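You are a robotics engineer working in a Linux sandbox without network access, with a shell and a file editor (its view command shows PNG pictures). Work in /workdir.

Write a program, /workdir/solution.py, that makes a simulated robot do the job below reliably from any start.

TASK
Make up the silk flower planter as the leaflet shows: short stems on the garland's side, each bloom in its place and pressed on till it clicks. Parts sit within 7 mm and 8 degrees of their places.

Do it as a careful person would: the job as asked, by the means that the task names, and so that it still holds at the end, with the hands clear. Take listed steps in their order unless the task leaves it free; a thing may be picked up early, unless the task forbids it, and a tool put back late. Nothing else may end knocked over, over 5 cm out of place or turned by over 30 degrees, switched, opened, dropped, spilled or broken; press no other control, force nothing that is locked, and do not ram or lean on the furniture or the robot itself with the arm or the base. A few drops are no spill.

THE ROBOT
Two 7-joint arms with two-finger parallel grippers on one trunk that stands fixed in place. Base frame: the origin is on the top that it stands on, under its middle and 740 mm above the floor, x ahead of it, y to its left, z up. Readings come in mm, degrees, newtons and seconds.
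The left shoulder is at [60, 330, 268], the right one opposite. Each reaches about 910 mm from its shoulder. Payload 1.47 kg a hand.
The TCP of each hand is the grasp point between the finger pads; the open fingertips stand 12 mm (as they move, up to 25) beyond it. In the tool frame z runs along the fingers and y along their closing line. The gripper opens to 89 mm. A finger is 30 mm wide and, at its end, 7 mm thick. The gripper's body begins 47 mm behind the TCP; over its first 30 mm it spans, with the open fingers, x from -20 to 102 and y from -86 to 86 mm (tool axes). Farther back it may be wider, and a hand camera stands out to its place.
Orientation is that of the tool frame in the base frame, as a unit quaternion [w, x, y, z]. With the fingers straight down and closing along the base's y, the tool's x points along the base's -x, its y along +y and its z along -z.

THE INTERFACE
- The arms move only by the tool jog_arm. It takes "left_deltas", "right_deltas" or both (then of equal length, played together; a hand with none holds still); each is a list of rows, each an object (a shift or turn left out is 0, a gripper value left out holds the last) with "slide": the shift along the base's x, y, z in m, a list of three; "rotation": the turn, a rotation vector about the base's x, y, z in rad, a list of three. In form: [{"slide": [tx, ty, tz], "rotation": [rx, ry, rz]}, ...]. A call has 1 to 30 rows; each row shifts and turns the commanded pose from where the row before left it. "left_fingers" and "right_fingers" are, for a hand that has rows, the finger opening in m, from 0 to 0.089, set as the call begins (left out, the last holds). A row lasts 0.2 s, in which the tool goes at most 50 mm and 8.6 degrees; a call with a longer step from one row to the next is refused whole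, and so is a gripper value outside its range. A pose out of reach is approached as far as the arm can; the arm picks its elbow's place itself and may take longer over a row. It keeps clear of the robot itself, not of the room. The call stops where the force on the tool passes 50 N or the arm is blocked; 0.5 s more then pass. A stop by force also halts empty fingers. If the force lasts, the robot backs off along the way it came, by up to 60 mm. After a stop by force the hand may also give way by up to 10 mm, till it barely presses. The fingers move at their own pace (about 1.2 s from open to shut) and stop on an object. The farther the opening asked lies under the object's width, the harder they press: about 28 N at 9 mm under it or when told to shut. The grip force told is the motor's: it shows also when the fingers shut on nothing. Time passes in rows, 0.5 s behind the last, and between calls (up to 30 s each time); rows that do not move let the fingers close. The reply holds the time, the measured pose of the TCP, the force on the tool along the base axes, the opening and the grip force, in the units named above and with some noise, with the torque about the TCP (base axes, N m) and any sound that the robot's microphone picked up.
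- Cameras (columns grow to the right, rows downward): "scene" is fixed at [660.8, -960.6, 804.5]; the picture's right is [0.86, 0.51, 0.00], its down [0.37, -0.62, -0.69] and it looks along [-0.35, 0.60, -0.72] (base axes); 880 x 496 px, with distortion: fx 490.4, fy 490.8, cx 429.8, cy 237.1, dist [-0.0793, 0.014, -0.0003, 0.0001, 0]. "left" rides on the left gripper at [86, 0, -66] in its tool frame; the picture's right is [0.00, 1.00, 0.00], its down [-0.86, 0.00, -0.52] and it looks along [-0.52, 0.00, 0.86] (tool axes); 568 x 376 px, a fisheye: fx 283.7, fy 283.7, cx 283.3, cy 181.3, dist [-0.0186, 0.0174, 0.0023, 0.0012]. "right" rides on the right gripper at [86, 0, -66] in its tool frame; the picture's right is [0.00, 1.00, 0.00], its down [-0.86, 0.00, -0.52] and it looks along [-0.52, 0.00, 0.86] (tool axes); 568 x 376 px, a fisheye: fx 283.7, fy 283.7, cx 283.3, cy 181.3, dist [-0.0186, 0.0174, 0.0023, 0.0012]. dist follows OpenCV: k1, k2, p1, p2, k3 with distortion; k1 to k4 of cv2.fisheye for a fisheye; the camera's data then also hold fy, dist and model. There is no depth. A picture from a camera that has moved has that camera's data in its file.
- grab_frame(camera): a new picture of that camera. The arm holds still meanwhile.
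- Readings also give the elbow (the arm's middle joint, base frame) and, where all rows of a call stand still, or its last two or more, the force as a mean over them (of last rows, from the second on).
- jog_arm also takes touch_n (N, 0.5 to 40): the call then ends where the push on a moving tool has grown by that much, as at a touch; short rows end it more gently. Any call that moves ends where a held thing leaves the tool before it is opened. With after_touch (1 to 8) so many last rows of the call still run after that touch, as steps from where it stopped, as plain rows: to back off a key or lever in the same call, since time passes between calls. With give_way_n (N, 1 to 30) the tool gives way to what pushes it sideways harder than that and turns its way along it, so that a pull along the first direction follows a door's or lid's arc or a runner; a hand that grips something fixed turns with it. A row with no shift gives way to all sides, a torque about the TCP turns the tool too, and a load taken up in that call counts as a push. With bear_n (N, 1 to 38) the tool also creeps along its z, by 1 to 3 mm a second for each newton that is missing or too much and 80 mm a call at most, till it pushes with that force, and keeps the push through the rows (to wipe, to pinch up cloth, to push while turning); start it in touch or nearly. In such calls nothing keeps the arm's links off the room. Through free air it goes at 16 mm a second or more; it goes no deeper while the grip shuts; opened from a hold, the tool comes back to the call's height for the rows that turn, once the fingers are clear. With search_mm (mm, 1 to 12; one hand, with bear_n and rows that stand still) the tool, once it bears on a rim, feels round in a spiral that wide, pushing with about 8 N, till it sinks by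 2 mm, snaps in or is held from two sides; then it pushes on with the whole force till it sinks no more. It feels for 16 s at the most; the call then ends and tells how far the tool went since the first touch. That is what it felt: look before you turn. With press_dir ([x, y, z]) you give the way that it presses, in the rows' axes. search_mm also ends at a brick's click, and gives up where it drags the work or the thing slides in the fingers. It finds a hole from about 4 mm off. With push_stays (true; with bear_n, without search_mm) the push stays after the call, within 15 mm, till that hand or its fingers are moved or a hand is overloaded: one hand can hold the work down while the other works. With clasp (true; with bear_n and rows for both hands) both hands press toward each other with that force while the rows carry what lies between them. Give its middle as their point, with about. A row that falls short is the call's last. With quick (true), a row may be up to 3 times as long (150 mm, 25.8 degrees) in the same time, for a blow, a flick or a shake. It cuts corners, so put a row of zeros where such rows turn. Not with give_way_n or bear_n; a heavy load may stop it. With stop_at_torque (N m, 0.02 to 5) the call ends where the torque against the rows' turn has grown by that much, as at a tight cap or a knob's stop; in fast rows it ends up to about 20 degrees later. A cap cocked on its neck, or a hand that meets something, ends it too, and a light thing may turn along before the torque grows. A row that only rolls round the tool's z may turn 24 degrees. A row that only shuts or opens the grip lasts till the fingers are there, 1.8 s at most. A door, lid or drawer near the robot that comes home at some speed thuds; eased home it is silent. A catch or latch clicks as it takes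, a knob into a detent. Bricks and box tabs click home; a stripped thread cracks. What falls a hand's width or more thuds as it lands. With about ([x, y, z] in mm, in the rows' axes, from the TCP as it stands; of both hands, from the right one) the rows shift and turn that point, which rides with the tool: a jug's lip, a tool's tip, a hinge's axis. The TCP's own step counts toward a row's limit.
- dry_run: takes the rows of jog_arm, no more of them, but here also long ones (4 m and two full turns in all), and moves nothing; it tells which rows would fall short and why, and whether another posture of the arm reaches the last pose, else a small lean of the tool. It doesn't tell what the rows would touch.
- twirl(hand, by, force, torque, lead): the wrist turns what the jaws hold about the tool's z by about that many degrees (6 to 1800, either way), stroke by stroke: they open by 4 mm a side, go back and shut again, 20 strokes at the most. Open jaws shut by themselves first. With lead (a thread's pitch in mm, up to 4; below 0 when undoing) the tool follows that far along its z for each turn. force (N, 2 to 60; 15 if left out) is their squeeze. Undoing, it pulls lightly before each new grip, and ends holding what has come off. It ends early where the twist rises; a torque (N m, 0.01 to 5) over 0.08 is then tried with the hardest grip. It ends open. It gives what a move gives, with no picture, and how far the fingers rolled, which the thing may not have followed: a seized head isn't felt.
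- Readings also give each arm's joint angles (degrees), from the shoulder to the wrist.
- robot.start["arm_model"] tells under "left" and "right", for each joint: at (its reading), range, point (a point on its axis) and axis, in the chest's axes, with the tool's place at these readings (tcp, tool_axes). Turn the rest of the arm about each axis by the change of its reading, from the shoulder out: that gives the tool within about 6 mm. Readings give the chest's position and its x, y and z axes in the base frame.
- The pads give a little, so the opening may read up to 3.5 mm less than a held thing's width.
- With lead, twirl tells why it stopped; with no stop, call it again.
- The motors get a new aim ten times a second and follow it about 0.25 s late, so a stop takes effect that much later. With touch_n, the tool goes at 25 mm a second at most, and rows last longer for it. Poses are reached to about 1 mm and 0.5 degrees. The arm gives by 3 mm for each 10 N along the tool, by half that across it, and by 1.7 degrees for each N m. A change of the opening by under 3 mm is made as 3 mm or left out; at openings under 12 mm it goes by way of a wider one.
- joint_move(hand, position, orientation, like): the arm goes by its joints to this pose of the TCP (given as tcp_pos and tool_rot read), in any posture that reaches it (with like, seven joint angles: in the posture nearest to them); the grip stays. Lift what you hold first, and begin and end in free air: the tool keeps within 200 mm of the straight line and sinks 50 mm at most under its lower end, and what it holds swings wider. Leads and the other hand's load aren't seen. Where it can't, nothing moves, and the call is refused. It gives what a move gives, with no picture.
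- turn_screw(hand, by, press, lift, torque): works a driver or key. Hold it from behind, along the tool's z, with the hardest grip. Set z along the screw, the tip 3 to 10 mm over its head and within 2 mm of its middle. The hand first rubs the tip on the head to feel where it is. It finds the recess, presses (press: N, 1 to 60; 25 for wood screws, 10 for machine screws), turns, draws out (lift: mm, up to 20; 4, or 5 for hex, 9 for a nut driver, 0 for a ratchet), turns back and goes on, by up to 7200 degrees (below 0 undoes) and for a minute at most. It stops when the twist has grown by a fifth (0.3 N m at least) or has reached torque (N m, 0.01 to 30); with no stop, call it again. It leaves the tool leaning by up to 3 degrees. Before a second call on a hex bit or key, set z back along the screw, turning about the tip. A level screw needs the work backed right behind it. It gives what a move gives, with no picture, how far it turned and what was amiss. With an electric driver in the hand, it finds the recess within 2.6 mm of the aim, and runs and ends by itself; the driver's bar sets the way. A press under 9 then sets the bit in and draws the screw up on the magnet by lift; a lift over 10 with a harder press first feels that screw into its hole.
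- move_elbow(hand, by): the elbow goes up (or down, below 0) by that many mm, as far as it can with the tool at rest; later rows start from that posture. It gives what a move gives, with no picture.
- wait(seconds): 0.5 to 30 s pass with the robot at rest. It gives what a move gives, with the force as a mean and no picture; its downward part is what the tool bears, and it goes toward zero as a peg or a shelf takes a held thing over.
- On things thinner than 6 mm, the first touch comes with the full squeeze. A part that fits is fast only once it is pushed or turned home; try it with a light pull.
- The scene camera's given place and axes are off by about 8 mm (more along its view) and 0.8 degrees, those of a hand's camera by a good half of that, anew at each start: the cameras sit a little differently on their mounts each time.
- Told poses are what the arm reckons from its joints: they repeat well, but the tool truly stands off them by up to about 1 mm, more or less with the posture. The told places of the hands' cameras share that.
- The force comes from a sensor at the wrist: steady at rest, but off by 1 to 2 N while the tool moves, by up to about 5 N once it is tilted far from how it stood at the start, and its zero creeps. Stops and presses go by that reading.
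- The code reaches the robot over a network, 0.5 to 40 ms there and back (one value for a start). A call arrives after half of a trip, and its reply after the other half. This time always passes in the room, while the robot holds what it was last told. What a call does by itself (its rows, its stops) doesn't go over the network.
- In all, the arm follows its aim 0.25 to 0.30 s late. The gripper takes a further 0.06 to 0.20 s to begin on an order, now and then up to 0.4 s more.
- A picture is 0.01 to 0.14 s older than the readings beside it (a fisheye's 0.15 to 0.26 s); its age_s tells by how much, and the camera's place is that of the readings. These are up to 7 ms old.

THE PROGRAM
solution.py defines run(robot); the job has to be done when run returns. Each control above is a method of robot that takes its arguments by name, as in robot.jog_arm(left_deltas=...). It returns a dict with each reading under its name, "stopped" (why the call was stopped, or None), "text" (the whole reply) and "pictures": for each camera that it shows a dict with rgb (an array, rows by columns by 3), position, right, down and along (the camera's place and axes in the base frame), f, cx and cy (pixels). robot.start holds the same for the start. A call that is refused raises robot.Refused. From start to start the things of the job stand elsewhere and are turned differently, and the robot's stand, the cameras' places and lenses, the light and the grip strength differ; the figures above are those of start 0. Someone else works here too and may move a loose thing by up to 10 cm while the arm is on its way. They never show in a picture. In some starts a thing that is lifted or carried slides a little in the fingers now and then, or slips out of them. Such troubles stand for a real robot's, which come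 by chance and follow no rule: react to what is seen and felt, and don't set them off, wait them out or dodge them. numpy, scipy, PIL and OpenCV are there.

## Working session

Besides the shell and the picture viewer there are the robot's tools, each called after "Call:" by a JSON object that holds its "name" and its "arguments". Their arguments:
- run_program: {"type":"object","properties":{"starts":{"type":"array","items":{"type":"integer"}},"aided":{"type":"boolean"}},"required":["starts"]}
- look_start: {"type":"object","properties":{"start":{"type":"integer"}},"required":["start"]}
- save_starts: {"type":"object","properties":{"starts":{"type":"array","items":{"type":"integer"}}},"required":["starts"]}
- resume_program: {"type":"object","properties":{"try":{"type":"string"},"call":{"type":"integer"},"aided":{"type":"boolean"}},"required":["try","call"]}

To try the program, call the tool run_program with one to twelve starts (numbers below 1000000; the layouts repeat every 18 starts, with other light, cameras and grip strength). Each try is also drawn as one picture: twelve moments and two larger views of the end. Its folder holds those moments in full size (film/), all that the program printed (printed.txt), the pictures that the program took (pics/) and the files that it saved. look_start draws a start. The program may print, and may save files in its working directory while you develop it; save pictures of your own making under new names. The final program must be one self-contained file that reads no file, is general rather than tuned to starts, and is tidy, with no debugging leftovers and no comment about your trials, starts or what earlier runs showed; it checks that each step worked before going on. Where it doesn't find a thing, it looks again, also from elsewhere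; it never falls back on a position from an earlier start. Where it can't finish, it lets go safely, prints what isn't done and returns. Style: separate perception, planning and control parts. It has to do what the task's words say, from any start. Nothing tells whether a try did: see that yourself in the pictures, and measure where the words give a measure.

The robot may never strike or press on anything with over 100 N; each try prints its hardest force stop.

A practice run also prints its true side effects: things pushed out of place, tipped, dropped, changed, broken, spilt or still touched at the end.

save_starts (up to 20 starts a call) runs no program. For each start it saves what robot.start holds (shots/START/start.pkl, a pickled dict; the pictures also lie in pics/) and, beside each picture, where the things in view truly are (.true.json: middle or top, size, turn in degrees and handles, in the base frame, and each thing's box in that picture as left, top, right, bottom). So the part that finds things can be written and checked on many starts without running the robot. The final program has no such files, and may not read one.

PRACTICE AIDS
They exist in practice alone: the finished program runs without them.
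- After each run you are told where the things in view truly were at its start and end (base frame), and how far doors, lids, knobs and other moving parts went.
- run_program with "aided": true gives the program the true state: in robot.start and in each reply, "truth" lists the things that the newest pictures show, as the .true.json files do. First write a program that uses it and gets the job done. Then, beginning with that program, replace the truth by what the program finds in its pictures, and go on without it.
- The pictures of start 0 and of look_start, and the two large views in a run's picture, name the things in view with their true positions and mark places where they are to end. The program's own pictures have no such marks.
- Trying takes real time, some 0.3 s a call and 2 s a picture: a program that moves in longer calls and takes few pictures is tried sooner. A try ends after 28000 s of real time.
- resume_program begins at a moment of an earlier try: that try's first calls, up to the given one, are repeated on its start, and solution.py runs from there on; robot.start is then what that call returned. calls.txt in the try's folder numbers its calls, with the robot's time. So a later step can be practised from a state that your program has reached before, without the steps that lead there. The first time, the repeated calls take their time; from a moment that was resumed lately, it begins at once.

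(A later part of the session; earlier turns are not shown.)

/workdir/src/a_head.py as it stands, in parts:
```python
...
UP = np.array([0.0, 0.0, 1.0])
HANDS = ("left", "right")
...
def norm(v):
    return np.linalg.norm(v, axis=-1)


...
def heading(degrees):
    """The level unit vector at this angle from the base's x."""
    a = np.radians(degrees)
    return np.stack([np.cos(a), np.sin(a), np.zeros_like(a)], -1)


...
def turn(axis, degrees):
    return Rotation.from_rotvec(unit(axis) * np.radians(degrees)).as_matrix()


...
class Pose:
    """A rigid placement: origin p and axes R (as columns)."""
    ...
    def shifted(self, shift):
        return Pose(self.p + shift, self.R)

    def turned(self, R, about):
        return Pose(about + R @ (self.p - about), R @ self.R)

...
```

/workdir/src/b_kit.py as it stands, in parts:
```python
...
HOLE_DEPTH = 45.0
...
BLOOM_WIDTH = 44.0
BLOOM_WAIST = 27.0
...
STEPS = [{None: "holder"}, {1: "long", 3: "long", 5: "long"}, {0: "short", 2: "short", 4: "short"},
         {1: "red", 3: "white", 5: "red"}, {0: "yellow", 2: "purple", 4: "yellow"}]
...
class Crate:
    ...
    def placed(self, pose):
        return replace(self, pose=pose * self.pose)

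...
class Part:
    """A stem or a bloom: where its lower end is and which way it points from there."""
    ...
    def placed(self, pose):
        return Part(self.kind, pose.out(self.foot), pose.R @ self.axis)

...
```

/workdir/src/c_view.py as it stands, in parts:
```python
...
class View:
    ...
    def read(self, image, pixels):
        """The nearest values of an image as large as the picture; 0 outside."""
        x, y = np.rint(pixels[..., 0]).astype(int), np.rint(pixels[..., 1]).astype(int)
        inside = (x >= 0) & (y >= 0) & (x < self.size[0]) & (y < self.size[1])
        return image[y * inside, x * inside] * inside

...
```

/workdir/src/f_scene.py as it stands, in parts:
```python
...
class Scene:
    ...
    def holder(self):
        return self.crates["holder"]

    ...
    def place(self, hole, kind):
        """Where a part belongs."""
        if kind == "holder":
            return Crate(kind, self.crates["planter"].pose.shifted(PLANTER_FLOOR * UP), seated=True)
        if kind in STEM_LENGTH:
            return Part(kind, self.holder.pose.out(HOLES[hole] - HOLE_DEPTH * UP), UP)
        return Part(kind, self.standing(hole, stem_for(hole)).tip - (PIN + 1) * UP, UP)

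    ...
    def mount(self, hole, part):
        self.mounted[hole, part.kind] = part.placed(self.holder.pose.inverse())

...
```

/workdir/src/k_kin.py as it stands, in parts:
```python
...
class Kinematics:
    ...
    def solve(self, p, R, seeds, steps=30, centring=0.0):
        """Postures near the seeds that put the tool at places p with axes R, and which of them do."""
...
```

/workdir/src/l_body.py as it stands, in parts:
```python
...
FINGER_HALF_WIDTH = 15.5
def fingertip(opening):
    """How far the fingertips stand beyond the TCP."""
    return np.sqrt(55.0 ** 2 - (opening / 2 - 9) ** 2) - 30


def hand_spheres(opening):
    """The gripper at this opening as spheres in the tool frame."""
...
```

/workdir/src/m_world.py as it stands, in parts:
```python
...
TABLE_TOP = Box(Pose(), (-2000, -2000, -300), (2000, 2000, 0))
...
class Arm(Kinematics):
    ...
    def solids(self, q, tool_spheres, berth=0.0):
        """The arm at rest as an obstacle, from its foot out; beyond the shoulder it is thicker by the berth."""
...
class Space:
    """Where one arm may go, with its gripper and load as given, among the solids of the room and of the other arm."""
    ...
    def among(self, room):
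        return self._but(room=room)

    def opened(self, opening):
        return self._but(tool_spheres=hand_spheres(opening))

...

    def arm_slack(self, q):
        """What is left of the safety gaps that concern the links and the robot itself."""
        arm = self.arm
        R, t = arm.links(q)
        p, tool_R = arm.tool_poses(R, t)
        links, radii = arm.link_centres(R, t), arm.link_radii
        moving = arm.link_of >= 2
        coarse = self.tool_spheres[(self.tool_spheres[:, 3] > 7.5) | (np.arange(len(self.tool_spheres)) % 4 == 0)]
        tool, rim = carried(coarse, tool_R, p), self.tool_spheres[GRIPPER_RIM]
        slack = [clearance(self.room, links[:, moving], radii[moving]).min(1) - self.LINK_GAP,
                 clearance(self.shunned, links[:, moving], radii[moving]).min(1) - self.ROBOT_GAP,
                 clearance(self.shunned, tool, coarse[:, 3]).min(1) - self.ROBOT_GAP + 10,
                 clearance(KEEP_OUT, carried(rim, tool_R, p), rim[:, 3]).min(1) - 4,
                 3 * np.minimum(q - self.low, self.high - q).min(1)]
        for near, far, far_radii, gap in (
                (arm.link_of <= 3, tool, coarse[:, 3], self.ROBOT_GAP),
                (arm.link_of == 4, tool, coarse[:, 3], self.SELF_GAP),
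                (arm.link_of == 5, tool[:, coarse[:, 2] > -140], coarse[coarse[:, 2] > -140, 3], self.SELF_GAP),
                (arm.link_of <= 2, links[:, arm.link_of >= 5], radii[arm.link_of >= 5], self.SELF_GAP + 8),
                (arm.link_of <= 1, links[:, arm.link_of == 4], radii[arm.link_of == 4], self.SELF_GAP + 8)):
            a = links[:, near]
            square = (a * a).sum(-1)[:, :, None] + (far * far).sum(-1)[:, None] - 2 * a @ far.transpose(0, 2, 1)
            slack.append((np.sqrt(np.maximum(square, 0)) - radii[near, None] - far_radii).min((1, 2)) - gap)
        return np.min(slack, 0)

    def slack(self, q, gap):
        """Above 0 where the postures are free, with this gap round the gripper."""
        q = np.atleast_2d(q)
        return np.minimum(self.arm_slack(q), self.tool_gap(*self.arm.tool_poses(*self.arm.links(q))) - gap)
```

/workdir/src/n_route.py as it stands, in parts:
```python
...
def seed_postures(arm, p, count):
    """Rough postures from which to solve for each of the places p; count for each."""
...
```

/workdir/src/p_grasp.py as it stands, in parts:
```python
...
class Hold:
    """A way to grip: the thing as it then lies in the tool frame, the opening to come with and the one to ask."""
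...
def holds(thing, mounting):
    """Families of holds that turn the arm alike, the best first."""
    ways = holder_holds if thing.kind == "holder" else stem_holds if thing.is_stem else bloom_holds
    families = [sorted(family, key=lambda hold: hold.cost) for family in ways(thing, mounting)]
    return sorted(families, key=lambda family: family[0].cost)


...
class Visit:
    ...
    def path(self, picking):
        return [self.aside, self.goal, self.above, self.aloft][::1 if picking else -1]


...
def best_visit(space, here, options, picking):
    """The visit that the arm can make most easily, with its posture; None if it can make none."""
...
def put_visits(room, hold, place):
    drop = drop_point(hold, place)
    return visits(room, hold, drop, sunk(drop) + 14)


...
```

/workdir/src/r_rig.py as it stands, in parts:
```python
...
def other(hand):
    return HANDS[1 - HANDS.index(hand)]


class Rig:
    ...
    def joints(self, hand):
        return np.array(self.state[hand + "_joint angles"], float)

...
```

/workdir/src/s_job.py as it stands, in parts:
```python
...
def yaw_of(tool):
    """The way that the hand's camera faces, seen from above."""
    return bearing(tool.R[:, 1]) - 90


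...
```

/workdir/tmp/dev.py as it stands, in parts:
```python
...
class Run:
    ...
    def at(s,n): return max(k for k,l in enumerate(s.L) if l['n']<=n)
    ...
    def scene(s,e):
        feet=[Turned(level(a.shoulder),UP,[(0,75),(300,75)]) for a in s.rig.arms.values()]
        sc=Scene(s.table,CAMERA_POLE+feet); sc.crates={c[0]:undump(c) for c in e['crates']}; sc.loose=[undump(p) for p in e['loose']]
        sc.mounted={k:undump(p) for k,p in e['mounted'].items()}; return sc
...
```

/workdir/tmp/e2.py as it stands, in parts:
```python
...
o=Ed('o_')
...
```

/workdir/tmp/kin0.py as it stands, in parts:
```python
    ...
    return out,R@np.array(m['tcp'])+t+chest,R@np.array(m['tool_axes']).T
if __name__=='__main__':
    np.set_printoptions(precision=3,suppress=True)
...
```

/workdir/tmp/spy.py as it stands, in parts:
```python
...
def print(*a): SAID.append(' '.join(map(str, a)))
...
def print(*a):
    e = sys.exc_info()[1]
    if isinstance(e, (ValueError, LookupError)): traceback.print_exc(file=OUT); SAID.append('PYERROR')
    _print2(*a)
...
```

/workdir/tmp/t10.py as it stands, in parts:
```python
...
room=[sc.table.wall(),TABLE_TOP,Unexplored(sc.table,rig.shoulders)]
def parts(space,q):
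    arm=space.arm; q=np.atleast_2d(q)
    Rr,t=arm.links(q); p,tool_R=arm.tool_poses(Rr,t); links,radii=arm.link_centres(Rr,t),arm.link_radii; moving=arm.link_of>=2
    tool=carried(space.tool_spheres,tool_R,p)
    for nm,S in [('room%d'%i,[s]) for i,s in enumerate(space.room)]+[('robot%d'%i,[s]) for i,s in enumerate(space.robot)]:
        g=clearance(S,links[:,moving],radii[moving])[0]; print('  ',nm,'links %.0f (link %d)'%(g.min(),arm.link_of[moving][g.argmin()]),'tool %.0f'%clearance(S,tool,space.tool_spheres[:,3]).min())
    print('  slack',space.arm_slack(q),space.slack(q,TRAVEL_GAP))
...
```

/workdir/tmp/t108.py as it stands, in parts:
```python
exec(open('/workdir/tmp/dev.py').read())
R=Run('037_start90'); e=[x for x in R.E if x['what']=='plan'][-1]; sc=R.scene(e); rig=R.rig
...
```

```bash
cd /workdir && cat > tmp/t_puts.py <<'E'
exec(open('/workdir/tmp/dev.py').read())
rng=np.random.default_rng(1)
def put_cost(sc,rig,hand,place,thing):
    room=sc.room(); sp=Space(rig.arms[hand],hand_spheres(50),[],rig.solids(other(hand))[:1]).among(room+[TABLE_TOP]); best=np.inf
    if norm(place.middle-sp.arm.shoulder)>950: return best
    for fam in holds(thing,True):
        if fam[0].cost>best-25: break
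        opts=[]
        for h in fam:
            if len(opts)==3: break
            puts=put_visits(room,h,place)
            if puts: opts.append((h.cost+min(v.cost for v in puts),h,puts))
        for _,h,puts in sorted(opts,key=lambda o:o[0])[:2]:
            r=best_visit(sp.opened(h.opening),rig.joints(hand),puts,False)
            if r: best=min(best,h.cost+r.cost); break
    return best
def final(nm):
    R=Run(nm); e=[x for x in R.E if x['what']=='plan'][-1]; sc=R.scene(e); sc.loose=[]; R.rig.state=R.L[0]['state']; return R,sc
def trial(R,sc,jit,order=None):
    rig=R.rig; sc=copy.copy(sc); sc.crates=dict(sc.crates); sc.mounted={}
    m=Pose().turned(turn(UP,rng.normal(0,1.0*jit)),sc.holder.middle).shifted([*rng.normal(0,3*jit,2),0])
    for k in ('holder','planter'): sc.crates[k]=sc.crates[k].placed(m)
    near=min(HANDS,key=lambda h:norm(rig.arms[h].shoulder-sc.holder.middle)); out=[]
    for step in STEPS[1:]:
        places={h:sc.place(h,k) for h,k in step.items()}
        for h in sorted(places,key=lambda h:-norm(places[h].middle-rig.arms[near].shoulder)):
            p=places[h]; thing=Part(p.kind,np.zeros(3),np.array([1.,0,0]) if p.is_stem else UP)
            c=put_cost(sc,rig,near,p,thing); c2=put_cost(sc,rig,other(near),p,thing) if c>100 else None
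            out.append(f"{p.kind[0]}{h}:{c:.0f}"+(f"/{c2:.0f}" if c2 is not None else ''))
            if p.is_stem: p=p.placed(Pose().turned(turn(heading(rng.uniform(0,360)),rng.uniform(0,1.6)),p.at(HOLE_DEPTH)))
            sc.mount(h,p)
    return near,out
if __name__=='__main__':
  for nm in sys.argv[1:]:
    R,sc=final(nm)
    for j in range(3):
        near,out=trial(R,sc,1); print(nm,int(nm.split('start')[1])%18,near[0],' '.join(out),flush=True)
E
(timeout 560 python tmp/t_puts.py 037_start90 037_start91 037_start92 037_start93 037_start94 037_start95 033_start60 033_start61 033_start62 > tmp/o1.txt 2>&1 &
timeout 560 python tmp/t_puts.py 039_start99 033_start64 033_start65 037_start84 037_start85 037_start86 037_start87 037_start88 037_start89 > tmp/o2.txt 2>&1; wait); cat tmp/o1.txt tmp/o2.txt
```

```text
037_start90 0 r l1:32 l3:32 l5:31 s0:38 s2:45 s4:68 r1:6 w3:6 r5:5 y0:12 p2:93 y4:182/77
037_start90 0 r l1:33 l3:32 l5:31 s0:39 s2:44 s4:70 r1:7 w3:6 r5:5 y0:12 p2:97 y4:inf/115
037_start90 0 r l1:33 l3:32 l5:31 s0:39 s2:45 s4:74 r1:7 w3:6 r5:5 y0:12 p2:95 y4:inf/100
037_start91 1 r l5:32 l3:36 l1:22 s4:35 s2:44 s0:43 r5:7 w3:8 r1:9 y4:53 p2:113/82 y0:16
037_start91 1 r l5:32 l3:36 l1:21 s4:37 s2:42 s0:46 r5:7 w3:8 r1:9 y4:66 p2:122/145 y0:17
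037_start91 1 r l5:33 l3:36 l1:21 s4:38 s2:41 s0:45 r5:7 w3:7 r1:9 y4:68 p2:113/142 y0:17
037_start92 2 r l1:35 l3:33 l5:31 s0:39 s2:44 s4:65 r1:8 w3:7 r5:6 y0:13 p2:62 y4:131/52
037_start92 2 r l1:34 l3:33 l5:31 s0:39 s2:44 s4:68 r1:8 w3:7 r5:6 y0:12 p2:73 y4:136/52
037_start92 2 r l1:34 l3:33 l5:31 s0:40 s2:44 s4:67 r1:8 w3:7 r5:5 y0:13 p2:59 y4:130/51
037_start93 3 l l1:32 l3:20 l5:37 s0:34 s2:38 s4:46 r1:7 w3:7 r5:8 y0:8 p2:68 y4:105/inf
037_start93 3 l l1:32 l3:21 l5:35 s0:34 s2:38 s4:41 r1:7 w3:7 r5:8 y0:8 p2:68 y4:101/inf
037_start93 3 l l1:32 l3:21 l5:36 s0:33 s2:37 s4:42 r1:6 w3:7 r5:8 y0:8 p2:62 y4:115/inf
037_start94 4 l l1:36 l3:21 l5:21 s0:35 s2:40 s4:45 r1:8 w3:8 r5:9 y0:8 p2:49 y4:106/78
037_start94 4 l l1:34 l3:36 l5:37 s0:34 s2:39 s4:66 r1:8 w3:8 r5:9 y0:8 p2:58 y4:143/67
037_start94 4 l l1:35 l3:36 l5:24 s0:35 s2:40 s4:47 r1:7 w3:8 r5:9 y0:8 p2:64 y4:122/71
037_start95 5 l l1:35 l3:36 l5:21 s0:34 s2:38 s4:109/75 r1:7 w3:8 r5:9 y0:8 p2:54 y4:133/inf
037_start95 5 l l1:32 l3:21 l5:21 s0:35 s2:38 s4:56 r1:7 w3:8 r5:9 y0:8 p2:71 y4:127/68
037_start95 5 l l1:34 l3:36 l5:37 s0:34 s2:40 s4:59 r1:8 w3:7 r5:9 y0:8 p2:80 y4:137/75
033_start60 6 r l5:33 l3:23 l1:21 s4:38 s2:39 s0:45 r5:8 w3:8 r1:8 y4:64 p2:59 y0:17
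033_start60 6 r l5:33 l3:22 l1:36 s4:37 s2:41 s0:44 r5:7 w3:8 r1:8 y4:56 p2:81 y0:16
033_start60 6 r l5:32 l3:22 l1:21 s4:36 s2:40 s0:45 r5:8 w3:7 r1:8 y4:48 p2:60 y0:17
033_start61 7 l l1:35 l3:37 l5:22 s0:35 s2:38 s4:100 r1:8 w3:8 r5:9 y0:9 p2:64 y4:133/92
033_start61 7 l l1:34 l3:22 l5:22 s0:35 s2:37 s4:64 r1:8 w3:8 r5:9 y0:9 p2:60 y4:140/inf
033_start61 7 l l1:36 l3:36 l5:21 s0:35 s2:38 s4:62 r1:8 w3:8 r5:9 y0:9 p2:56 y4:123/82
033_start62 8 r l5:34 l3:22 l1:36 s4:38 s2:38 s0:45 r5:8 w3:7 r1:8 y4:63 p2:61 y0:19
033_start62 8 r l5:34 l3:22 l1:37 s4:37 s2:38 s0:47 r5:8 w3:7 r1:8 y4:60 p2:71 y0:21
033_start62 8 r l5:33 l3:37 l1:21 s4:36 s2:37 s0:45 r5:8 w3:7 r1:8 y4:68 p2:53 y0:18
039_start99 9 r l5:19 l3:18 l1:36 s4:35 s2:34 s0:30 r5:7 w3:6 r1:5 y4:50 p2:56 y0:5
039_start99 9 r l5:19 l3:18 l1:36 s4:34 s2:34 s0:30 r5:7 w3:6 r1:5 y4:50 y0:5 p2:52
039_start99 9 r l5:20 l3:18 l1:36 s4:34 s2:33 s0:30 r5:7 w3:6 r1:5 y4:45 y0:5 p2:56
033_start64 10 l l1:32 l3:20 l5:37 s0:33 s2:38 s4:60 r1:7 w3:7 r5:8 y0:8 p2:59 y4:138/inf
033_start64 10 l l1:33 l3:20 l5:37 s0:34 s2:39 s4:58 r1:7 w3:7 r5:8 y0:8 p2:70 y4:129/inf
033_start64 10 l l1:33 l3:21 l5:37 s0:33 s2:39 s4:58 r1:7 w3:7 r5:8 y0:8 p2:68 y4:133/inf
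033_start65 11 r l5:33 l3:36 l1:21 s4:36 s2:39 s0:41 r5:7 w3:7 r1:8 y4:49 p2:68 y0:16
033_start65 11 r l5:32 l3:22 l1:37 s4:35 s2:38 s0:39 r5:7 w3:8 r1:7 y4:55 p2:58 y0:14
033_start65 11 r l5:33 l3:21 l1:35 s4:35 s2:38 s0:39 r5:7 w3:7 r1:7 y4:55 p2:61 y0:15
037_start84 12 l l1:34 l3:22 l5:22 s0:35 s2:41 s4:42 r1:8 w3:8 r5:10 y0:9 p2:72 y4:115/76
037_start84 12 l l1:33 l3:25 l5:23 s0:35 s2:40 s4:41 r1:8 w3:8 r5:9 y0:9 p2:68 y4:116/92
037_start84 12 l l1:34 l3:37 l5:23 s0:35 s2:39 s4:41 r1:8 w3:8 r5:9 y0:9 p2:56 y4:127/114
037_start85 13 r l5:33 l3:21 l1:21 s4:36 s2:39 s0:43 r5:7 w3:7 r1:8 y4:53 p2:55 y0:15
037_start85 13 r l5:33 l3:22 l1:35 s4:35 s2:38 s0:46 r5:8 w3:7 r1:7 y4:45 p2:67 y0:21
037_start85 13 r l5:33 l3:36 l1:21 s4:37 s2:39 s0:43 r5:7 w3:7 r1:8 y4:64 p2:60 y0:15
037_start86 14 r l1:35 l3:21 l5:20 s0:34 s2:37 s4:36 r1:7 w3:6 r5:7 y0:8 p2:64 y4:63
037_start86 14 r l1:34 l3:21 l5:20 s0:33 s2:36 s4:36 r1:6 w3:6 r5:7 y0:8 p2:66 y4:63
037_start86 14 r l1:34 l3:23 l5:20 s0:35 s2:36 s4:37 r1:7 w3:7 r5:7 y0:8 p2:65 y4:67
037_start87 15 l l1:35 l3:36 l5:22 s0:34 s2:38 s4:78 r1:8 w3:8 r5:9 y0:8 p2:87 y4:137/63
037_start87 15 l l1:33 l3:36 l5:21 s0:35 s2:39 s4:107/60 r1:8 w3:8 r5:9 y0:8 p2:90 y4:173/72
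037_start87 15 l l1:35 l3:36 l5:36 s0:35 s2:40 s4:102/78 r1:7 w3:8 r5:9 y0:8 p2:79 y4:inf/inf
037_start88 16 l l1:34 l3:35 l5:37 s0:34 s2:38 s4:65 r1:7 w3:7 r5:8 y0:8 p2:61 y4:132/85
037_start88 16 l l1:32 l3:20 l5:20 s0:34 s2:37 s4:59 r1:7 w3:7 r5:8 y0:8 p2:64 y4:139/inf
037_start88 16 l l1:32 l3:37 l5:20 s0:33 s2:38 s4:58 r1:7 w3:7 r5:8 y0:8 p2:57 y4:120/inf
037_start89 17 l l1:35 l3:36 l5:22 s0:33 s2:40 s4:108/54 r1:7 w3:8 r5:9 y0:7 p2:89 y4:153/inf
037_start89 17 l l1:35 l3:20 l5:37 s0:35 s2:40 s4:105/46 r1:7 w3:8 r5:9 y0:8 p2:87 y4:144/67
037_start89 17 l l1:34 l3:36 l5:37 s0:34 s2:39 s4:111/54 r1:7 w3:8 r5:9 y0:7 p2:85 y4:145/73
```

```bash
cd /workdir && cat > tmp/t_order.py <<'E'
__name__='x'; exec(open('/workdir/tmp/t_puts.py').read())
for nm in sys.argv[1:]:
  R,sc0=final(nm); rig=R.rig
  for j in range(2):
    sc=copy.copy(sc0); sc.crates=dict(sc.crates); sc.mounted={}
    m=Pose().turned(turn(UP,rng.normal(0,1.0)),sc.holder.middle).shifted([*rng.normal(0,3,2),0])
    for k in ('holder','planter'): sc.crates[k]=sc.crates[k].placed(m)
    near=min(HANDS,key=lambda h:norm(rig.arms[h].shoulder-sc.holder.middle)); out=[]
    for step in STEPS[1:]:
        places={h:sc.place(h,k) for h,k in step.items()}
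        if 0 in step:
            for h,withs in ((0,[]),(0,[2]),(2,[]),(2,[0]),(2,[4]),(2,[0,4]),(4,[]),(4,[2])):
                s2=copy.copy(sc); s2.mounted=dict(sc.mounted)
                for w in withs: s2.mount(w,places[w])
                p=places[h]; thing=Part(p.kind,np.zeros(3),np.array([1.,0,0]) if p.is_stem else UP)
                out.append(f"{p.kind[0]}{h}|{''.join(map(str,withs))}:{put_cost(s2,rig,near,p,thing):.0f}")
            out.append(' || ')
        for h,p in places.items():
            if p.is_stem: p=p.placed(Pose().turned(turn(heading(rng.uniform(0,360)),rng.uniform(0,1.6)),p.at(HOLE_DEPTH)))
            sc.mount(h,p)
    print(int(nm.split('start')[1])%18,near[0],' '.join(out),flush=True)
E
(timeout 560 python tmp/t_order.py 037_start90 037_start91 037_start92 037_start93 037_start95 033_start60 033_start61 > tmp/o1.txt 2>&1 &
timeout 560 python tmp/t_order.py 039_start99 033_start64 037_start86 037_start87 037_start88 037_start89 > tmp/o2.txt 2>&1; wait); cat tmp/o1.txt tmp/o2.txt; grep -n "STEPS" src/b_kit.py; sed -n 1,60p src/b_kit.py
```

```text
0 r s0|:39 s0|2:38 s2|:43 s2|0:45 s2|4:43 s2|04:45 s4|:44 s4|2:68  ||  y0|:12 y0|2:12 p2|:93 p2|0:93 p2|4:93 p2|04:93 y4|:173 y4|2:182  || 
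0 r s0|:39 s0|2:39 s2|:41 s2|0:44 s2|4:41 s2|04:44 s4|:44 s4|2:70  ||  y0|:12 y0|2:12 p2|:97 p2|0:97 p2|4:97 p2|04:97 y4|:inf y4|2:inf  || 
1 r s0|:46 s0|2:46 s2|:37 s2|0:37 s2|4:39 s2|04:39 s4|:36 s4|2:36  ||  y0|:17 y0|2:17 p2|:104 p2|0:104 p2|4:104 p2|04:104 y4|:67 y4|2:68  || 
1 r s0|:43 s0|2:43 s2|:38 s2|0:38 s2|4:44 s2|04:44 s4|:35 s4|2:35  ||  y0|:16 y0|2:16 p2|:113 p2|0:113 p2|4:113 p2|04:113 y4|:47 y4|2:47  || 
2 r s0|:39 s0|2:39 s2|:43 s2|0:45 s2|4:44 s2|04:45 s4|:42 s4|2:66  ||  y0|:12 y0|2:12 p2|:76 p2|0:76 p2|4:76 p2|04:76 y4|:135 y4|2:135  || 
2 r s0|:40 s0|2:38 s2|:43 s2|0:45 s2|4:43 s2|04:46 s4|:42 s4|2:66  ||  y0|:12 y0|2:12 p2|:81 p2|0:81 p2|4:81 p2|04:81 y4|:140 y4|2:140  || 
3 l s0|:33 s0|2:33 s2|:36 s2|0:39 s2|4:36 s2|04:38 s4|:36 s4|2:41  ||  y0|:8 y0|2:8 p2|:49 p2|0:50 p2|4:49 p2|04:49 y4|:97 y4|2:97  || 
3 l s0|:33 s0|2:34 s2|:36 s2|0:37 s2|4:35 s2|04:38 s4|:37 s4|2:43  ||  y0|:8 y0|2:8 p2|:53 p2|0:53 p2|4:53 p2|04:53 y4|:108 y4|2:107  || 
5 l s0|:35 s0|2:35 s2|:36 s2|0:39 s2|4:36 s2|04:39 s4|:37 s4|2:66  ||  y0|:8 y0|2:8 p2|:51 p2|0:52 p2|4:51 p2|04:52 y4|:129 y4|2:129  || 
5 l s0|:34 s0|2:34 s2|:37 s2|0:39 s2|4:37 s2|04:39 s4|:36 s4|2:68  ||  y0|:8 y0|2:8 p2|:80 p2|0:80 p2|4:80 p2|04:80 y4|:131 y4|2:131  || 
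6 r s0|:38 s0|2:46 s2|:37 s2|0:37 s2|4:39 s2|04:40 s4|:36 s4|2:36  ||  y0|:17 y0|2:17 p2|:55 p2|0:56 p2|4:55 p2|04:55 y4|:50 y4|2:50  || 
6 r s0|:37 s0|2:43 s2|:37 s2|0:38 s2|4:40 s2|04:40 s4|:37 s4|2:37  ||  y0|:15 y0|2:15 p2|:61 p2|0:61 p2|4:61 p2|04:62 y4|:57 y4|2:57  || 
7 l s0|:35 s0|2:35 s2|:37 s2|0:38 s2|4:37 s2|04:38 s4|:36 s4|2:57  ||  y0|:9 y0|2:9 p2|:54 p2|0:54 p2|4:54 p2|04:54 y4|:115 y4|2:115  || 
7 l s0|:35 s0|2:35 s2|:37 s2|0:39 s2|4:37 s2|04:39 s4|:37 s4|2:98  ||  y0|:9 y0|2:9 p2|:60 p2|0:60 p2|4:60 p2|04:60 y4|:138 y4|2:138  || 
9 r s0|:31 s0|2:31 s2|:32 s2|0:33 s2|4:32 s2|04:33 s4|:35 s4|2:34  ||  y0|:6 y0|2:6 p2|:53 p2|0:53 p2|4:53 p2|04:53 y4|:60 y4|2:60  || 
9 r s0|:31 s0|2:31 s2|:33 s2|0:34 s2|4:34 s2|04:34 s4|:33 s4|2:33  ||  y0|:6 y0|2:6 p2|:57 p2|0:57 p2|4:57 p2|04:56 y4|:39 y4|2:39  || 
10 l s0|:34 s0|2:34 s2|:37 s2|0:39 s2|4:37 s2|04:39 s4|:37 s4|2:58  ||  y0|:8 y0|2:8 p2|:63 p2|0:63 p2|4:63 p2|04:63 y4|:135 y4|2:135  || 
10 l s0|:33 s0|2:33 s2|:35 s2|0:38 s2|4:36 s2|04:38 s4|:38 s4|2:59  ||  y0|:8 y0|2:8 p2|:58 p2|0:58 p2|4:58 p2|04:58 y4|:138 y4|2:138  || 
14 r s0|:33 s0|2:33 s2|:35 s2|0:36 s2|4:34 s2|04:36 s4|:34 s4|2:35  ||  y0|:7 y0|2:7 p2|:48 p2|0:49 p2|4:49 p2|04:48 y4|:48 y4|2:48  || 
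14 r s0|:33 s0|2:33 s2|:34 s2|0:36 s2|4:33 s2|04:36 s4|:35 s4|2:35  ||  y0|:7 y0|2:7 p2|:53 p2|0:53 p2|4:54 p2|04:53 y4|:50 y4|2:50  || 
15 l s0|:35 s0|2:34 s2|:36 s2|0:38 s2|4:36 s2|04:39 s4|:38 s4|2:91  ||  y0|:8 y0|2:8 p2|:65 p2|0:65 p2|4:65 p2|04:66 y4|:141 y4|2:140  || 
15 l s0|:34 s0|2:35 s2|:37 s2|0:38 s2|4:36 s2|04:38 s4|:38 s4|2:105  ||  y0|:8 y0|2:8 p2|:77 p2|0:77 p2|4:76 p2|04:76 y4|:168 y4|2:181  || 
16 l s0|:35 s0|2:34 s2|:36 s2|0:38 s2|4:36 s2|04:38 s4|:37 s4|2:59  ||  y0|:8 y0|2:8 p2|:51 p2|0:51 p2|4:51 p2|04:52 y4|:125 y4|2:125  || 
16 l s0|:34 s0|2:34 s2|:38 s2|0:38 s2|4:37 s2|04:39 s4|:36 s4|2:57  ||  y0|:8 y0|2:8 p2|:78 p2|0:78 p2|4:78 p2|04:78 y4|:126 y4|2:126  || 
17 l s0|:35 s0|2:35 s2|:37 s2|0:39 s2|4:37 s2|04:39 s4|:38 s4|2:113  ||  y0|:8 y0|2:9 p2|:86 p2|0:86 p2|4:86 p2|04:86 y4|:140 y4|2:140  || 
17 l s0|:34 s0|2:35 s2|:36 s2|0:39 s2|4:36 s2|04:38 s4|:39 s4|2:110  ||  y0|:8 y0|2:8 p2|:64 p2|0:65 p2|4:65 p2|04:65 y4|:146 y4|2:146  || 
23:STEPS = [{None: "holder"}, {1: "long", 3: "long", 5: "long"}, {0: "short", 2: "short", 4: "short"},
# The kit. Boxes are length, width and height; their frame stands under their middle, x along them.
SIZES = {"planter": (270.0, 76.0, 52.0), "holder": (250.0, 56.0, 62.0), "block": (170.0, 104.0, 36.0),
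         "board": (190.0, 125.0, 10.0)}
PLANTER_WALL = 8.0
PLANTER_FLOOR = 8.0
HOLES = np.array([(x, -16.0 * (-1) ** i, SIZES["holder"][2]) for i, x in enumerate(np.linspace(-105, 105, 6))])
HOLE_DEPTH = 45.0
LEAFLET = np.array([420.0, 297.0])
LEAFLET_LEAN = 27.0
STEM_LENGTH = {"long": 179.0, "short": 124.0}
STEM_FOOT = 48.0
PIN = 9.0
BLOOMS = ("red", "white", "yellow", "purple")
BLOOM_HEIGHT = 40.0
BLOOM_WIDTH = 44.0
BLOOM_WAIST = 27.0
UPRIGHT, ON_ITS_SIDE, UPSIDE_DOWN = 0, 52, 180
BLOOM_RESTS = {UPRIGHT: BLOOM_WAIST, ON_ITS_SIDE: 20.5, UPSIDE_DOWN: 13.0}  # the waist's height, by lean
SOCKET = [(0, 5.5), (9, 5.5)]
PETALS = [(9.5, 7), (12, 13), (18, 19), (25, 21.5), (33, 21), (39, 14)]

# What the leaflet shows, step by step: the part for each hole. The holder's -y is the garland's side.
STEPS = [{None: "holder"}, {1: "long", 3: "long", 5: "long"}, {0: "short", 2: "short", 4: "short"},
         {1: "red", 3: "white", 5: "red"}, {0: "yellow", 2: "purple", 4: "yellow"}]

# Colour classes, one bit each. A pixel with none shows nothing that can be told.
TABLE, WHITE, WOOD, OLIVE, GREEN, RED, YELLOW, PURPLE = (1 << bit for bit in range(8))
PALE, BACKGROUND = WHITE | WOOD, TABLE | WHITE | WOOD
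COLOURS = {"planter": PALE, "holder": OLIVE | GREEN, "block": PALE, "board": PALE, "leaflet": 255 ^ TABLE,
           "long": GREEN, "short": GREEN, "red": RED, "white": WHITE, "yellow": YELLOW, "purple": PURPLE}


class Box:
    def __init__(self, pose, low, high):
        low, high = np.array(low, float), np.array(high, float)
        self.pose, self.half = pose * Pose((low + high) / 2), (high - low) / 2
        reach = np.abs(self.pose.R) @ self.half
        self.bounds = self.pose.p - reach, self.pose.p + reach

    @classmethod
    def standing(cls, pose, size):
        return cls(pose, (-size[0] / 2, -size[1] / 2, 0), (size[0] / 2, size[1] / 2, size[2]))

    def corners(self):
        return self.pose.out(self.half * list(itertools.product((-1, 1), repeat=3)))

    def distance(self, points):
        over = np.abs(self.pose.into(points)) - self.half
        return norm(np.maximum(over, 0)) + np.minimum(over.max(-1), 0)

    def crossed(self, eye, points):
        """Where the lines of sight to the points enter the box, as shares of their lengths; infinite if never."""
        start = self.pose.into(eye)
        run = self.pose.into(points) - start + 1e-9
        a, b = (-self.half - start) / run, (self.half - start) / run
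        enter, leave = np.minimum(a, b).max(-1), np.maximum(a, b).min(-1)
        return np.where((enter < leave) & (leave > 0), enter, np.inf)


class Turned:
```

```bash
cd /workdir && cat > tmp/t_bind.py <<'E'
__name__='x'; exec(open('/workdir/tmp/t_puts.py').read())
import inspect
src=open('/workdir/src/m_world.py').read(); a=src.index('    def arm_slack'); b=src.index('    def slack(')
import textwrap; exec(textwrap.dedent(src[a:b]).replace('def arm_slack','def parts').replace('return np.min(slack, 0)','return np.array(slack)'))
NAMES=['room','shun-links','shun-tool','keepout','joints','base-tool','l4-tool','l5-tool','base-l5','foot-l4']
def scene_for(sc0,rig,last=4):
    sc=copy.copy(sc0); sc.crates=dict(sc.crates); sc.mounted={}
    m=Pose().turned(turn(UP,rng.normal(0,1.0)),sc.holder.middle).shifted([*rng.normal(0,3,2),0])
    for k in ('holder','planter'): sc.crates[k]=sc.crates[k].placed(m)
    for step in STEPS[1:]:
        for h,k in step.items():
            p=sc.place(h,k)
            if (h,k)==(last,'yellow'): return sc,p
            if p.is_stem: p=p.placed(Pose().turned(turn(heading(rng.uniform(0,360)),rng.uniform(0,1.6)),p.at(HOLE_DEPTH)))
            sc.mount(h,p)
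if __name__=='x' and len(sys.argv)>1 and 'start' in sys.argv[1]:
 for nm in sys.argv[1:]:
  R,sc0=final(nm); rig=R.rig; sc,place=scene_for(sc0,rig); room=sc.room(); print(nm,place.middle)
  for hand in HANDS:
    sp=Space(rig.arms[hand],hand_spheres(53),[],rig.solids(other(hand))[:1]).among(room+[TABLE_TOP])
    for slant in (12,22,30,37,44,55,65,-20,-30,-44):
        axis=turn((0,1,0),slant)@-UP; inset=7; point=np.array([(inset-FINGER_HALF_WIDTH)*np.sign(slant),0,fingertip(BLOOM_WIDTH)-inset])
        h=Hold(Part('yellow',point-BLOOM_WAIST*axis,axis),53,33,0); puts=put_visits(room,h,place); out=[]
        for v in puts:
            poses=v.path(False); seeds=seed_postures(sp.arm,poses[2].p[None],150)
            q,ok=sp.arm.solve(np.repeat(poses[2].p[None],150,0),np.repeat(poses[2].R[None],150,0),seeds,steps=24,centring=0.25)
            if not ok.any(): out.append(f"{yaw_of(v.goal):.0f}({v.cost:.0f}):noIK"); continue
            P=parts(sp,q[ok]); k=P.min(0).argmax(); r=best_visit(sp,rig.joints(hand),[v],False)
            out.append(f"{yaw_of(v.goal):.0f}({v.cost:.0f}):{NAMES[P[:,k].argmin()]}{P[:,k].min():+.0f}"+(f"*{r.cost:.0f}" if r else ''))
        print('  ',hand,slant,' '.join(out),flush=True)
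E
(timeout 560 python tmp/t_bind.py 037_start90 > tmp/o1.txt 2>&1 &
timeout 560 python tmp/t_bind.py 037_start87 > tmp/o2.txt 2>&1; wait); cat tmp/o1.txt tmp/o2.txt
```

```text
037_start90 [ 269.67 -460.45  167.16]
   left 12 -60(75):noIK -52(51):noIK -45(33):noIK -38(50):noIK -30(79):noIK -22(122):noIK
   left 22 -68(80):noIK -60(67):noIK -52(47):noIK -45(29):noIK -38(48):noIK -30(70):noIK -22(100):noIK -15(122):noIK
   left 30 -75(91):room+23*120 -68(75):room+23*95 -60(60):room+23*71 -52(47):room+23*64 -45(34):joints+8 -38(71):noIK -30(86):noIK -22(94):noIK -15(101):noIK
   left 37 -75(92):room+23*117 -68(66):room+23*82 -60(53):room+23*62 -52(48):shun-links+11*59 -45(66):shun-links+2 -15(113):noIK -7(120):noIK
   left 44 -75(91):room+23*120 -68(64):room+23*89 -60(51):shun-links+7*81 -52(59):shun-links-10 -45(62):shun-links-25 -7(120):noIK
   left 55 -75(97):room+23*136 -68(63):shun-links+12*100 -60(47):shun-links-13 -52(57):shun-links-38 -45(58):shun-links-61
   left 65 -68(67):shun-links+11*105 -60(72):shun-links-18 -52(104):shun-links-47
   left -20 -248(85):noIK -240(68):noIK -232(50):noIK -225(29):noIK -218(47):noIK -210(72):noIK -202(92):noIK -195(138):noIK
   left -30 -255(92):room+23*97 -248(75):room+23*81 -240(60):room+23*67 -232(47):room+23*63 -225(30):shun-links+8 -218(49):noIK -210(59):noIK -202(78):noIK -195(94):noIK
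   left -44 -255(91):room+23*121 -248(64):room+23*91 -240(51):shun-links+7*82 -232(39):shun-links-10 -225(28):shun-links-24 -218(51):shun-links-33 -210(70):shun-links-40 -202(80):noIK -195(87):noIK -188(114):noIK
   right 12 -60(75):joints+11*172 -52(51):joints+7 -45(33):shun-links+16*117 -38(50):joints-6*136 -30(79):shun-links+13*166 -22(122):shun-links+1*204
   right 22 -68(80):base-tool+2 -60(67):base-tool-1 -52(47):joints-18 -45(29):base-tool-13 -38(48):noIK -30(70):base-tool-24 -22(100):joints-14 -15(122):joints-6
   right 30 -75(91):joints-6 -68(75):base-tool-13 -60(60):noIK -52(47):base-tool-17 -45(34):noIK -38(71):noIK -30(86):noIK -22(94):noIK -15(101):base-l5-26
   right 37 -75(92):joints-11 -68(66):base-tool-23 -60(53):noIK -52(48):noIK -45(66):noIK -15(113):noIK -7(120):noIK
   right 44 -75(91):joints-15 -68(64):base-tool-38 -60(51):noIK -52(59):noIK -45(62):noIK -7(120):noIK
   right 55 -75(97):joints-18 -68(63):noIK -60(47):noIK -52(57):noIK -45(58):noIK
   right 65 -68(67):noIK -60(72):noIK -52(104):noIK
   right -20 -248(85):joints-3 -240(68):base-tool-0 -232(50):base-tool-1 -225(29):base-tool-10 -218(47):shun-links-56 -210(72):shun-links-50 -202(92):base-tool-3*193 -195(138):base-tool+1*230
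   right -30 -255(92):base-tool-5 -248(75):shun-links-12 -240(60):noIK -232(47):joints-15 -225(30):noIK -218(49):noIK -210(59):noIK -202(78):noIK -195(94):noIK
   right -44 -255(91):joints-17 -248(64):base-tool-36 -240(51):noIK -232(39):noIK -225(28):noIK -218(51):noIK -210(70):noIK -202(80):noIK -195(87):noIK -188(114):noIK
037_start87 [276.3  224.76 166.28]
   left 12 -60(71):joints+10 -52(48):joints+5 -45(33):joints-1 -38(55):joints-2 -30(83):joints-12
   left 22 -68(79):joints+0*157 -60(65):joints-7 -52(44):shun-links-9 -45(30):shun-links-5 -38(51):joints-2 -30(73):base-tool-16 -22(104):base-tool-20 -15(151):joints-5
   left 30 -75(86):joints+1*106 -68(73):joints-18 -60(59):shun-links-31 -52(45):base-l5-13 -45(29):base-l5-25 -38(72):noIK -30(99):noIK -22(118):noIK -15(116):noIK
   left 37 -82(152):joints+11*160 -75(87):joints-2 -68(65):shun-links-62 -60(52):noIK -52(44):noIK -45(50):noIK -7(143):noIK
   left 44 -75(86):joints-2 -68(63):shun-links-53 -60(49):noIK -52(38):noIK -45(63):noIK
   left 55 -75(92):joints-4 -68(61):shun-links-42 -60(45):noIK -52(30):noIK -45(59):noIK
   left 65 -68(64):base-l5-20 -60(43):noIK -52(87):noIK
   left -20 -248(83):joints+7*161 -240(66):joints+7 -232(47):joints+2 -225(30):shun-links+2 -218(52):joints-2 -210(74):joints+1 -202(96):joints-1
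   left -30 -255(87):joints+0*111 -248(73):joints-11 -240(59):base-l5-20 -232(45):base-l5-17 -225(29):noIK -218(53):noIK -210(63):noIK -202(82):noIK -195(97):noIK
   left -44 -255(86):joints-8 -248(63):shun-links-61 -240(49):noIK -232(38):noIK -225(28):noIK -218(53):noIK -210(83):noIK -202(97):noIK -195(108):noIK
   right 12 -60(71):room+23*87 -52(48):room+23*56 -45(33):room+23*39 -38(55):room+23*71 -30(83):shun-tool+23
   right 22 -68(79):room+23 -60(65):room+23 -52(44):room+23 -45(30):room+23 -38(51):shun-tool+18 -30(73):shun-tool+13 -22(104):shun-tool+13 -15(151):shun-tool+17
   right 30 -75(86):noIK -68(73):noIK -60(59):joints+13 -52(45):room+23 -45(29):shun-tool+21 -38(72):shun-tool+12 -30(99):shun-tool+6 -22(118):shun-tool+6 -15(116):shun-tool+11
   right 37 -82(152):noIK -75(87):noIK -68(65):noIK -60(52):noIK -52(44):joints+6 -45(50):shun-links+3 -7(143):shun-links+2
   right 44 -75(86):noIK -68(63):noIK -60(49):noIK -52(38):noIK -45(63):shun-links-19
   right 55 -75(92):noIK -68(61):noIK -60(45):noIK -52(30):noIK -45(59):noIK
   right 65 -68(64):noIK -60(43):noIK -52(87):noIK
   right -20 -248(83):room+23 -240(66):room+23 -232(47):room+23 -225(30):room+23*48 -218(52):room+23*62 -210(74):room+23*84 -202(96):room+23*106
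   right -30 -255(87):noIK -248(73):noIK -240(59):joints+13 -232(45):room+23 -225(29):room+23 -218(53):shun-links+20 -210(63):shun-links+16 -202(82):shun-links+16 -195(97):shun-links+19
   right -44 -255(86):noIK -248(63):noIK -240(49):noIK -232(38):noIK -225(28):shun-links-18 -218(53):shun-links-32 -210(83):shun-links-39 -202(97):shun-links-40 -195(108):shun-links-33
```

```bash
cd /workdir && diff <(sed -n '/^def bloom_holds/,/^def holds/p' src_bak10/p_grasp.py) <(sed -n '/^def bloom_holds/,/^def holds/p' src/p_grasp.py); for f in runs/03[2-9]_start*/log.txt; do grep -E "picked (left|right) (red|white|yellow|purple).*mount True" $f | sed -E 's/.*cost ([0-9]+)\+.*/\1/'; done | sort -n | uniq -c | tr '\n' ';'; echo; for f in runs/03[2-9]_start*/log.txt; do grep -A8 -E "picked (left|right) (red|white|yellow|purple).*mount True cost (20|32|34|46)\+" $f | grep -E "picked|load|TROUBLE" | cut -c1-170 | sed "s|^|${f:5:12} |"; done | head -90
```

```text
6c6
<     families, leans = [], [(slant, 0) for slant in (30, 37, 22, 44, 12)]
---
>     families, leans = [], [(slant, 0) for slant in (30, 37, 22, 44)]
10c10
<         leans += [(slant, 0) for slant in (60, -15, 80, -40)]
---
>         leans += [(slant, 0) for slant in (12, 60, -15, 80, -40)]
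    151 0;      5 5;      1 10;     49 12;     11 17;      5 20;     14 22;      2 27;     14 32;      1 34;
032_start48/ [745 1139s c155] picked right yellow [ 77.4 123.6  26.4] -> [283.4 221.5 166. ] mount True cost 32+9+63 open 62 w 44.5
032_start48/ [753 1148s c155] load dfoot [ 0.   0.2 -0.1] dang 0.7 | 
032_start48/ [757 1153s c155] load dfoot [-0.4 -0.4 -0.2] dang 0.5 | 
032_start51/ [659  990s c125] picked right yellow [400.4  68.7  26.4] -> [273.4 221.4 166.5] mount True cost 32+4+63 open 62 w 44.0
032_start51/ [667  999s c126] load dfoot [-0.4 -0.1  0.2] dang 0.6 | 
032_start51/ [672 1006s c126] load dfoot [-0.5  0.3  0.4] dang 0.5 | 
032_start54/ [764 1148s c134] picked right purple [ 702.7 -411.4   26.4] -> [ 324.7 -397.7  165.9] mount True cost 32+4+60 open 62 w 43.6
032_start54/ [773 1160s c134] load dfoot [-0.4 -0.1  0.1] dang 0.6 | 
032_start54/ [778 1170s c135] load dfoot [0.2 0.3 0.3] dang 0.2 | 
032_start54/ [813 1219s c142] picked right yellow [ 551.  -591.4   25.7] -> [ 267.7 -460.1  166.1] mount True cost 32+4+166 open 62 w 42.9
032_start54/ [823 1231s c142] load dfoot [-1.   0.2 -0.1] dang 1.1 | 
032_start54/ [833 1246s c143] load dfoot [ 0.1 -0.1  0.1] dang 0.3 | 
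032_start56/ [514  784s c 71] picked right yellow [ 757.4 -436.6   26.1] -> [ 376.9 -232.6  166. ] mount True cost 20+27+10 open 62 w 43.2
032_start56/ [521  792s c 71] load dfoot [-0.5 -0.1  0.2] dang 1.0 | 
032_start56/ [526  798s c 72] load dfoot [0.4 0.3 0.1] dang 1.0 | 
032_start58/ [726 1110s c137] picked right yellow [297.2  23.5  26.4] -> [292.9 229.5 166.4] mount True cost 32+1+67 open 62 w 43.9
032_start58/ [735 1122s c138] load dfoot [-0.3 -0.3  0.3] dang 0.9 | 
032_start58/ [740 1129s c139] load dfoot [0.  0.4 0.1] dang 0.5 | 
033_start61/ [597  899s c 99] picked right yellow [247.5 285.9  26.1] -> [284.8 235.6 165.3] mount True cost 32+5+52 open 62 w 43.6
033_start61/ [605  908s c100] load dfoot [-0.2  0.5  0.3] dang 1.2 | 
033_start61/ [610  915s c100] load dfoot [-0.3  0.2  0.1] dang 0.7 | 
033_start64/ [661  993s c124] picked right yellow [238.9 -15.8  26.9] -> [286.1 236.5 166.4] mount True cost 32+2+63 open 62 w 43.9
033_start64/ [670 1003s c125] load dfoot [-0.4  0.7  0.3] dang 1.4 | 
033_start64/ [675 1010s c125] load dfoot [-0.8 -0.1  0.4] dang 0.3 | 
033_start65/ [382  639s c 82] picked right red [ 648.7 -543.2   26.7] -> [ 478.1 -355.6  221.7] mount True cost 20+13+6 open 62 w 43.9
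033_start65/ [389  645s c 82] load dfoot [-0.1 -0.1  0.3] dang 0.5 | 
033_start65/ [393  651s c 82] load dfoot [-0.4 -0.2  0.1] dang 0.5 | 
033_start66/ [582  885s c104] picked right yellow [ 78.  123.9  26.8] -> [282.3 221.3 166.3] mount True cost 32+8+58 open 62 w 44.4
033_start66/ [590  893s c104] load dfoot [-1.   1.2 -0.2] dang 1.8 | 
033_start66/ [594  899s c105] load dfoot [-0.3 -0.7  0.2] dang 2.0 | 
033_start70/ [367  587s c 77] picked left red [80.2 79.  27.1] -> [395.7 297.8 221. ] mount True cost 20+29+7 open 62 w 44.9
033_start70/ [374  595s c 77] load dfoot [ 0.2 -0.8 -0. ] dang 1.9 | 
033_start70/ [378  602s c 77] load dfoot [-1.3 -0.2 -0.3] dang 2.8 | 
036_start70/ [752 1118s c129] picked left red [79.9 79.  27.1] -> [394.  299.9 221.1] mount True cost 32+19+7 open 62 w 43.5
036_start70/ [760 1126s c129] load dfoot [ 0.3 -0.4  0.1] dang 0.5 | err mid [ 1.8  0.8 -1.8] foot [ 8.6 -9.4 -3.9] tip [-5.  11.   0.3] lean 25.4/37
036_start70/ [764 1132s c130] load dfoot [ 0.1  1.4 -0. ] dang 2.7 | err mid [ 2.5 -1.6 -0.4] foot [ 4.5 -6.8 -1. ] tip [0.6 3.6 0.1] lean 2.7/14
036_start82/ [645  966s c105] picked right yellow [239.  -15.6  26.9] -> [280.5 234.2 165.9] mount True cost 32+2+57 open 62 w 43.5
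036_start82/ [655  979s c105] load dfoot [-1.2  0.6  0.6] dang 1.8 | err mid [ 0.5 -0.  -0.2] foot [ 8.4 -1.6  0.1] tip [-7.4  1.6 -0.4] lean 26.7/25
036_start82/ [661  988s c106] load dfoot [-0.4 -0.1  0.2] dang 0.1 | err mid [-0.4 -1.6 -0.8] foot [-1.6 -2.  -0.8] tip [ 0.7 -1.2 -0.7] lean 0.5/3
037_start88/ [374  570s c 53] picked left red [79.7 79.1 27.1] -> [394.7 300.3 220.4] mount True cost 20+27+7 open 62 w 44.8
037_start88/ [381  577s c 53] load dfoot [0.4 0.1 0.4] dang 0.2 | 
037_start88/ [385  583s c 53] load dfoot [-0.1  0.3 -0.1] dang 0.5 | 
037_start88/ [679  981s c 94] picked right yellow [186.7 -60.9  27. ] -> [284.6 233.8 165.9] mount True cost 32+4+79 open 62 w 44.5
037_start88/ [688  990s c 95] load dfoot [-0.8 -0.7 -0.3] dang 0.5 | 
037_start88/ [692  996s c 95] load dfoot [-0.1  0.1  0.3] dang 0.4 | 
037_start89/ [864 1353s c160] picked right yellow [384.8  50.5  25.3] -> [282.1 216.2 165.8] mount True cost 32+4+77 open 62 w 44.4
037_start89/ [872 1361s c161] load dfoot [-0.8 -0.6 -0.4] dang 1.0 | 
037_start89/ [878 1369s c161] load dfoot [-0.2 -0.3  0.4] dang 0.7 | 
037_start90/ [546  818s c 66] picked right purple [ 703.7 -412.2   26.8] -> [ 325.8 -398.8  167.6] mount True cost 32+5+76 open 62 w 43.9
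037_start90/ [557  834s c 67] load dfoot [-0.5  0.2  0.2] dang 0.7 | 
037_start90/ [562  844s c 67] load dfoot [-0.4 -0.1  0.1] dang 0.5 | 
037_start90/ [596  893s c 73] picked right yellow [ 552.  -592.8   26.9] -> [ 267.  -459.8  166.6] mount True cost 34+4+173 open 53 w 43.5
037_start90/ [607  906s c 74] load dfoot [2.8 0.5 2.9] dang 1.2 | 
037_start90/ [619  924s c 74] load dfoot [ 0.1 -0.5  0.5] dang 0.5 | 
039_start106 [491  773s c115] picked left red [79.9 80.  27.3] -> [271.8 183.7 222.1] mount True cost 20+28+5 open 62 w 44.8
039_start106 [498  779s c115] load dfoot [0.4 0.8 0.3] dang 2.3 | err mid [ 1.1  0.1 -1. ] foot [  0.8 -14.   -2.9] tip [ 1.3 14.2  0.9] lean 26.6/37
039_start106 [502  785s c115] load dfoot [-10.3  -1.1  -0.2] dang 22.8 | err mid [-0.4 -0.2  0.5] foot [-6.  -2.3  1.4] tip [ 5.1  1.9 -0.3] lean 22.5/15
039_start106 [502  785s c116] TROUBLE the red bloom has shifted in the hand ['run', 'advance', 'put_home', 'press_bloom', 'aim']
039_start106 [505  789s c116] load dfoot [-0.  -0.7  0.4] dang 1.7 | err mid [-1.4  0.5  0. ] foot [-6.5 -1.5  0.7] tip [ 3.8  2.5 -0.6] lean 22.1/16
039_start106 [510  796s c116] load dfoot [ 0.1 -0.6  0.2] dang 1.3 | err mid [ 1.2  2.1 -0.3] foot [-1.6 -0.8 -0.7] tip [4.  5.  0.1] lean 1.3/12
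039_start106 [1337 2102s c438] picked right yellow [186.6 -60.8  26.5] -> [280.6 234.6 167. ] mount True cost 32+4+60 open 62 w 44.4
039_start106 [1346 2112s c439] load dfoot [-1.1  0.8 -0.1] dang 1.3 | err mid [ 0.  -0.6  0.5] foot [0.7 0.7 0.6] tip [-0.6 -1.8  0.4] lean 14.6/13
039_start106 [1350 2117s c439] load dfoot [-0.2 -0.3  0. ] dang 0.5 | err mid [ 0.6 -0.7 -0.7] foot [ 0.  -0.5 -0.7] tip [ 1.1 -1.  -0.7] lean 0.7/1
```

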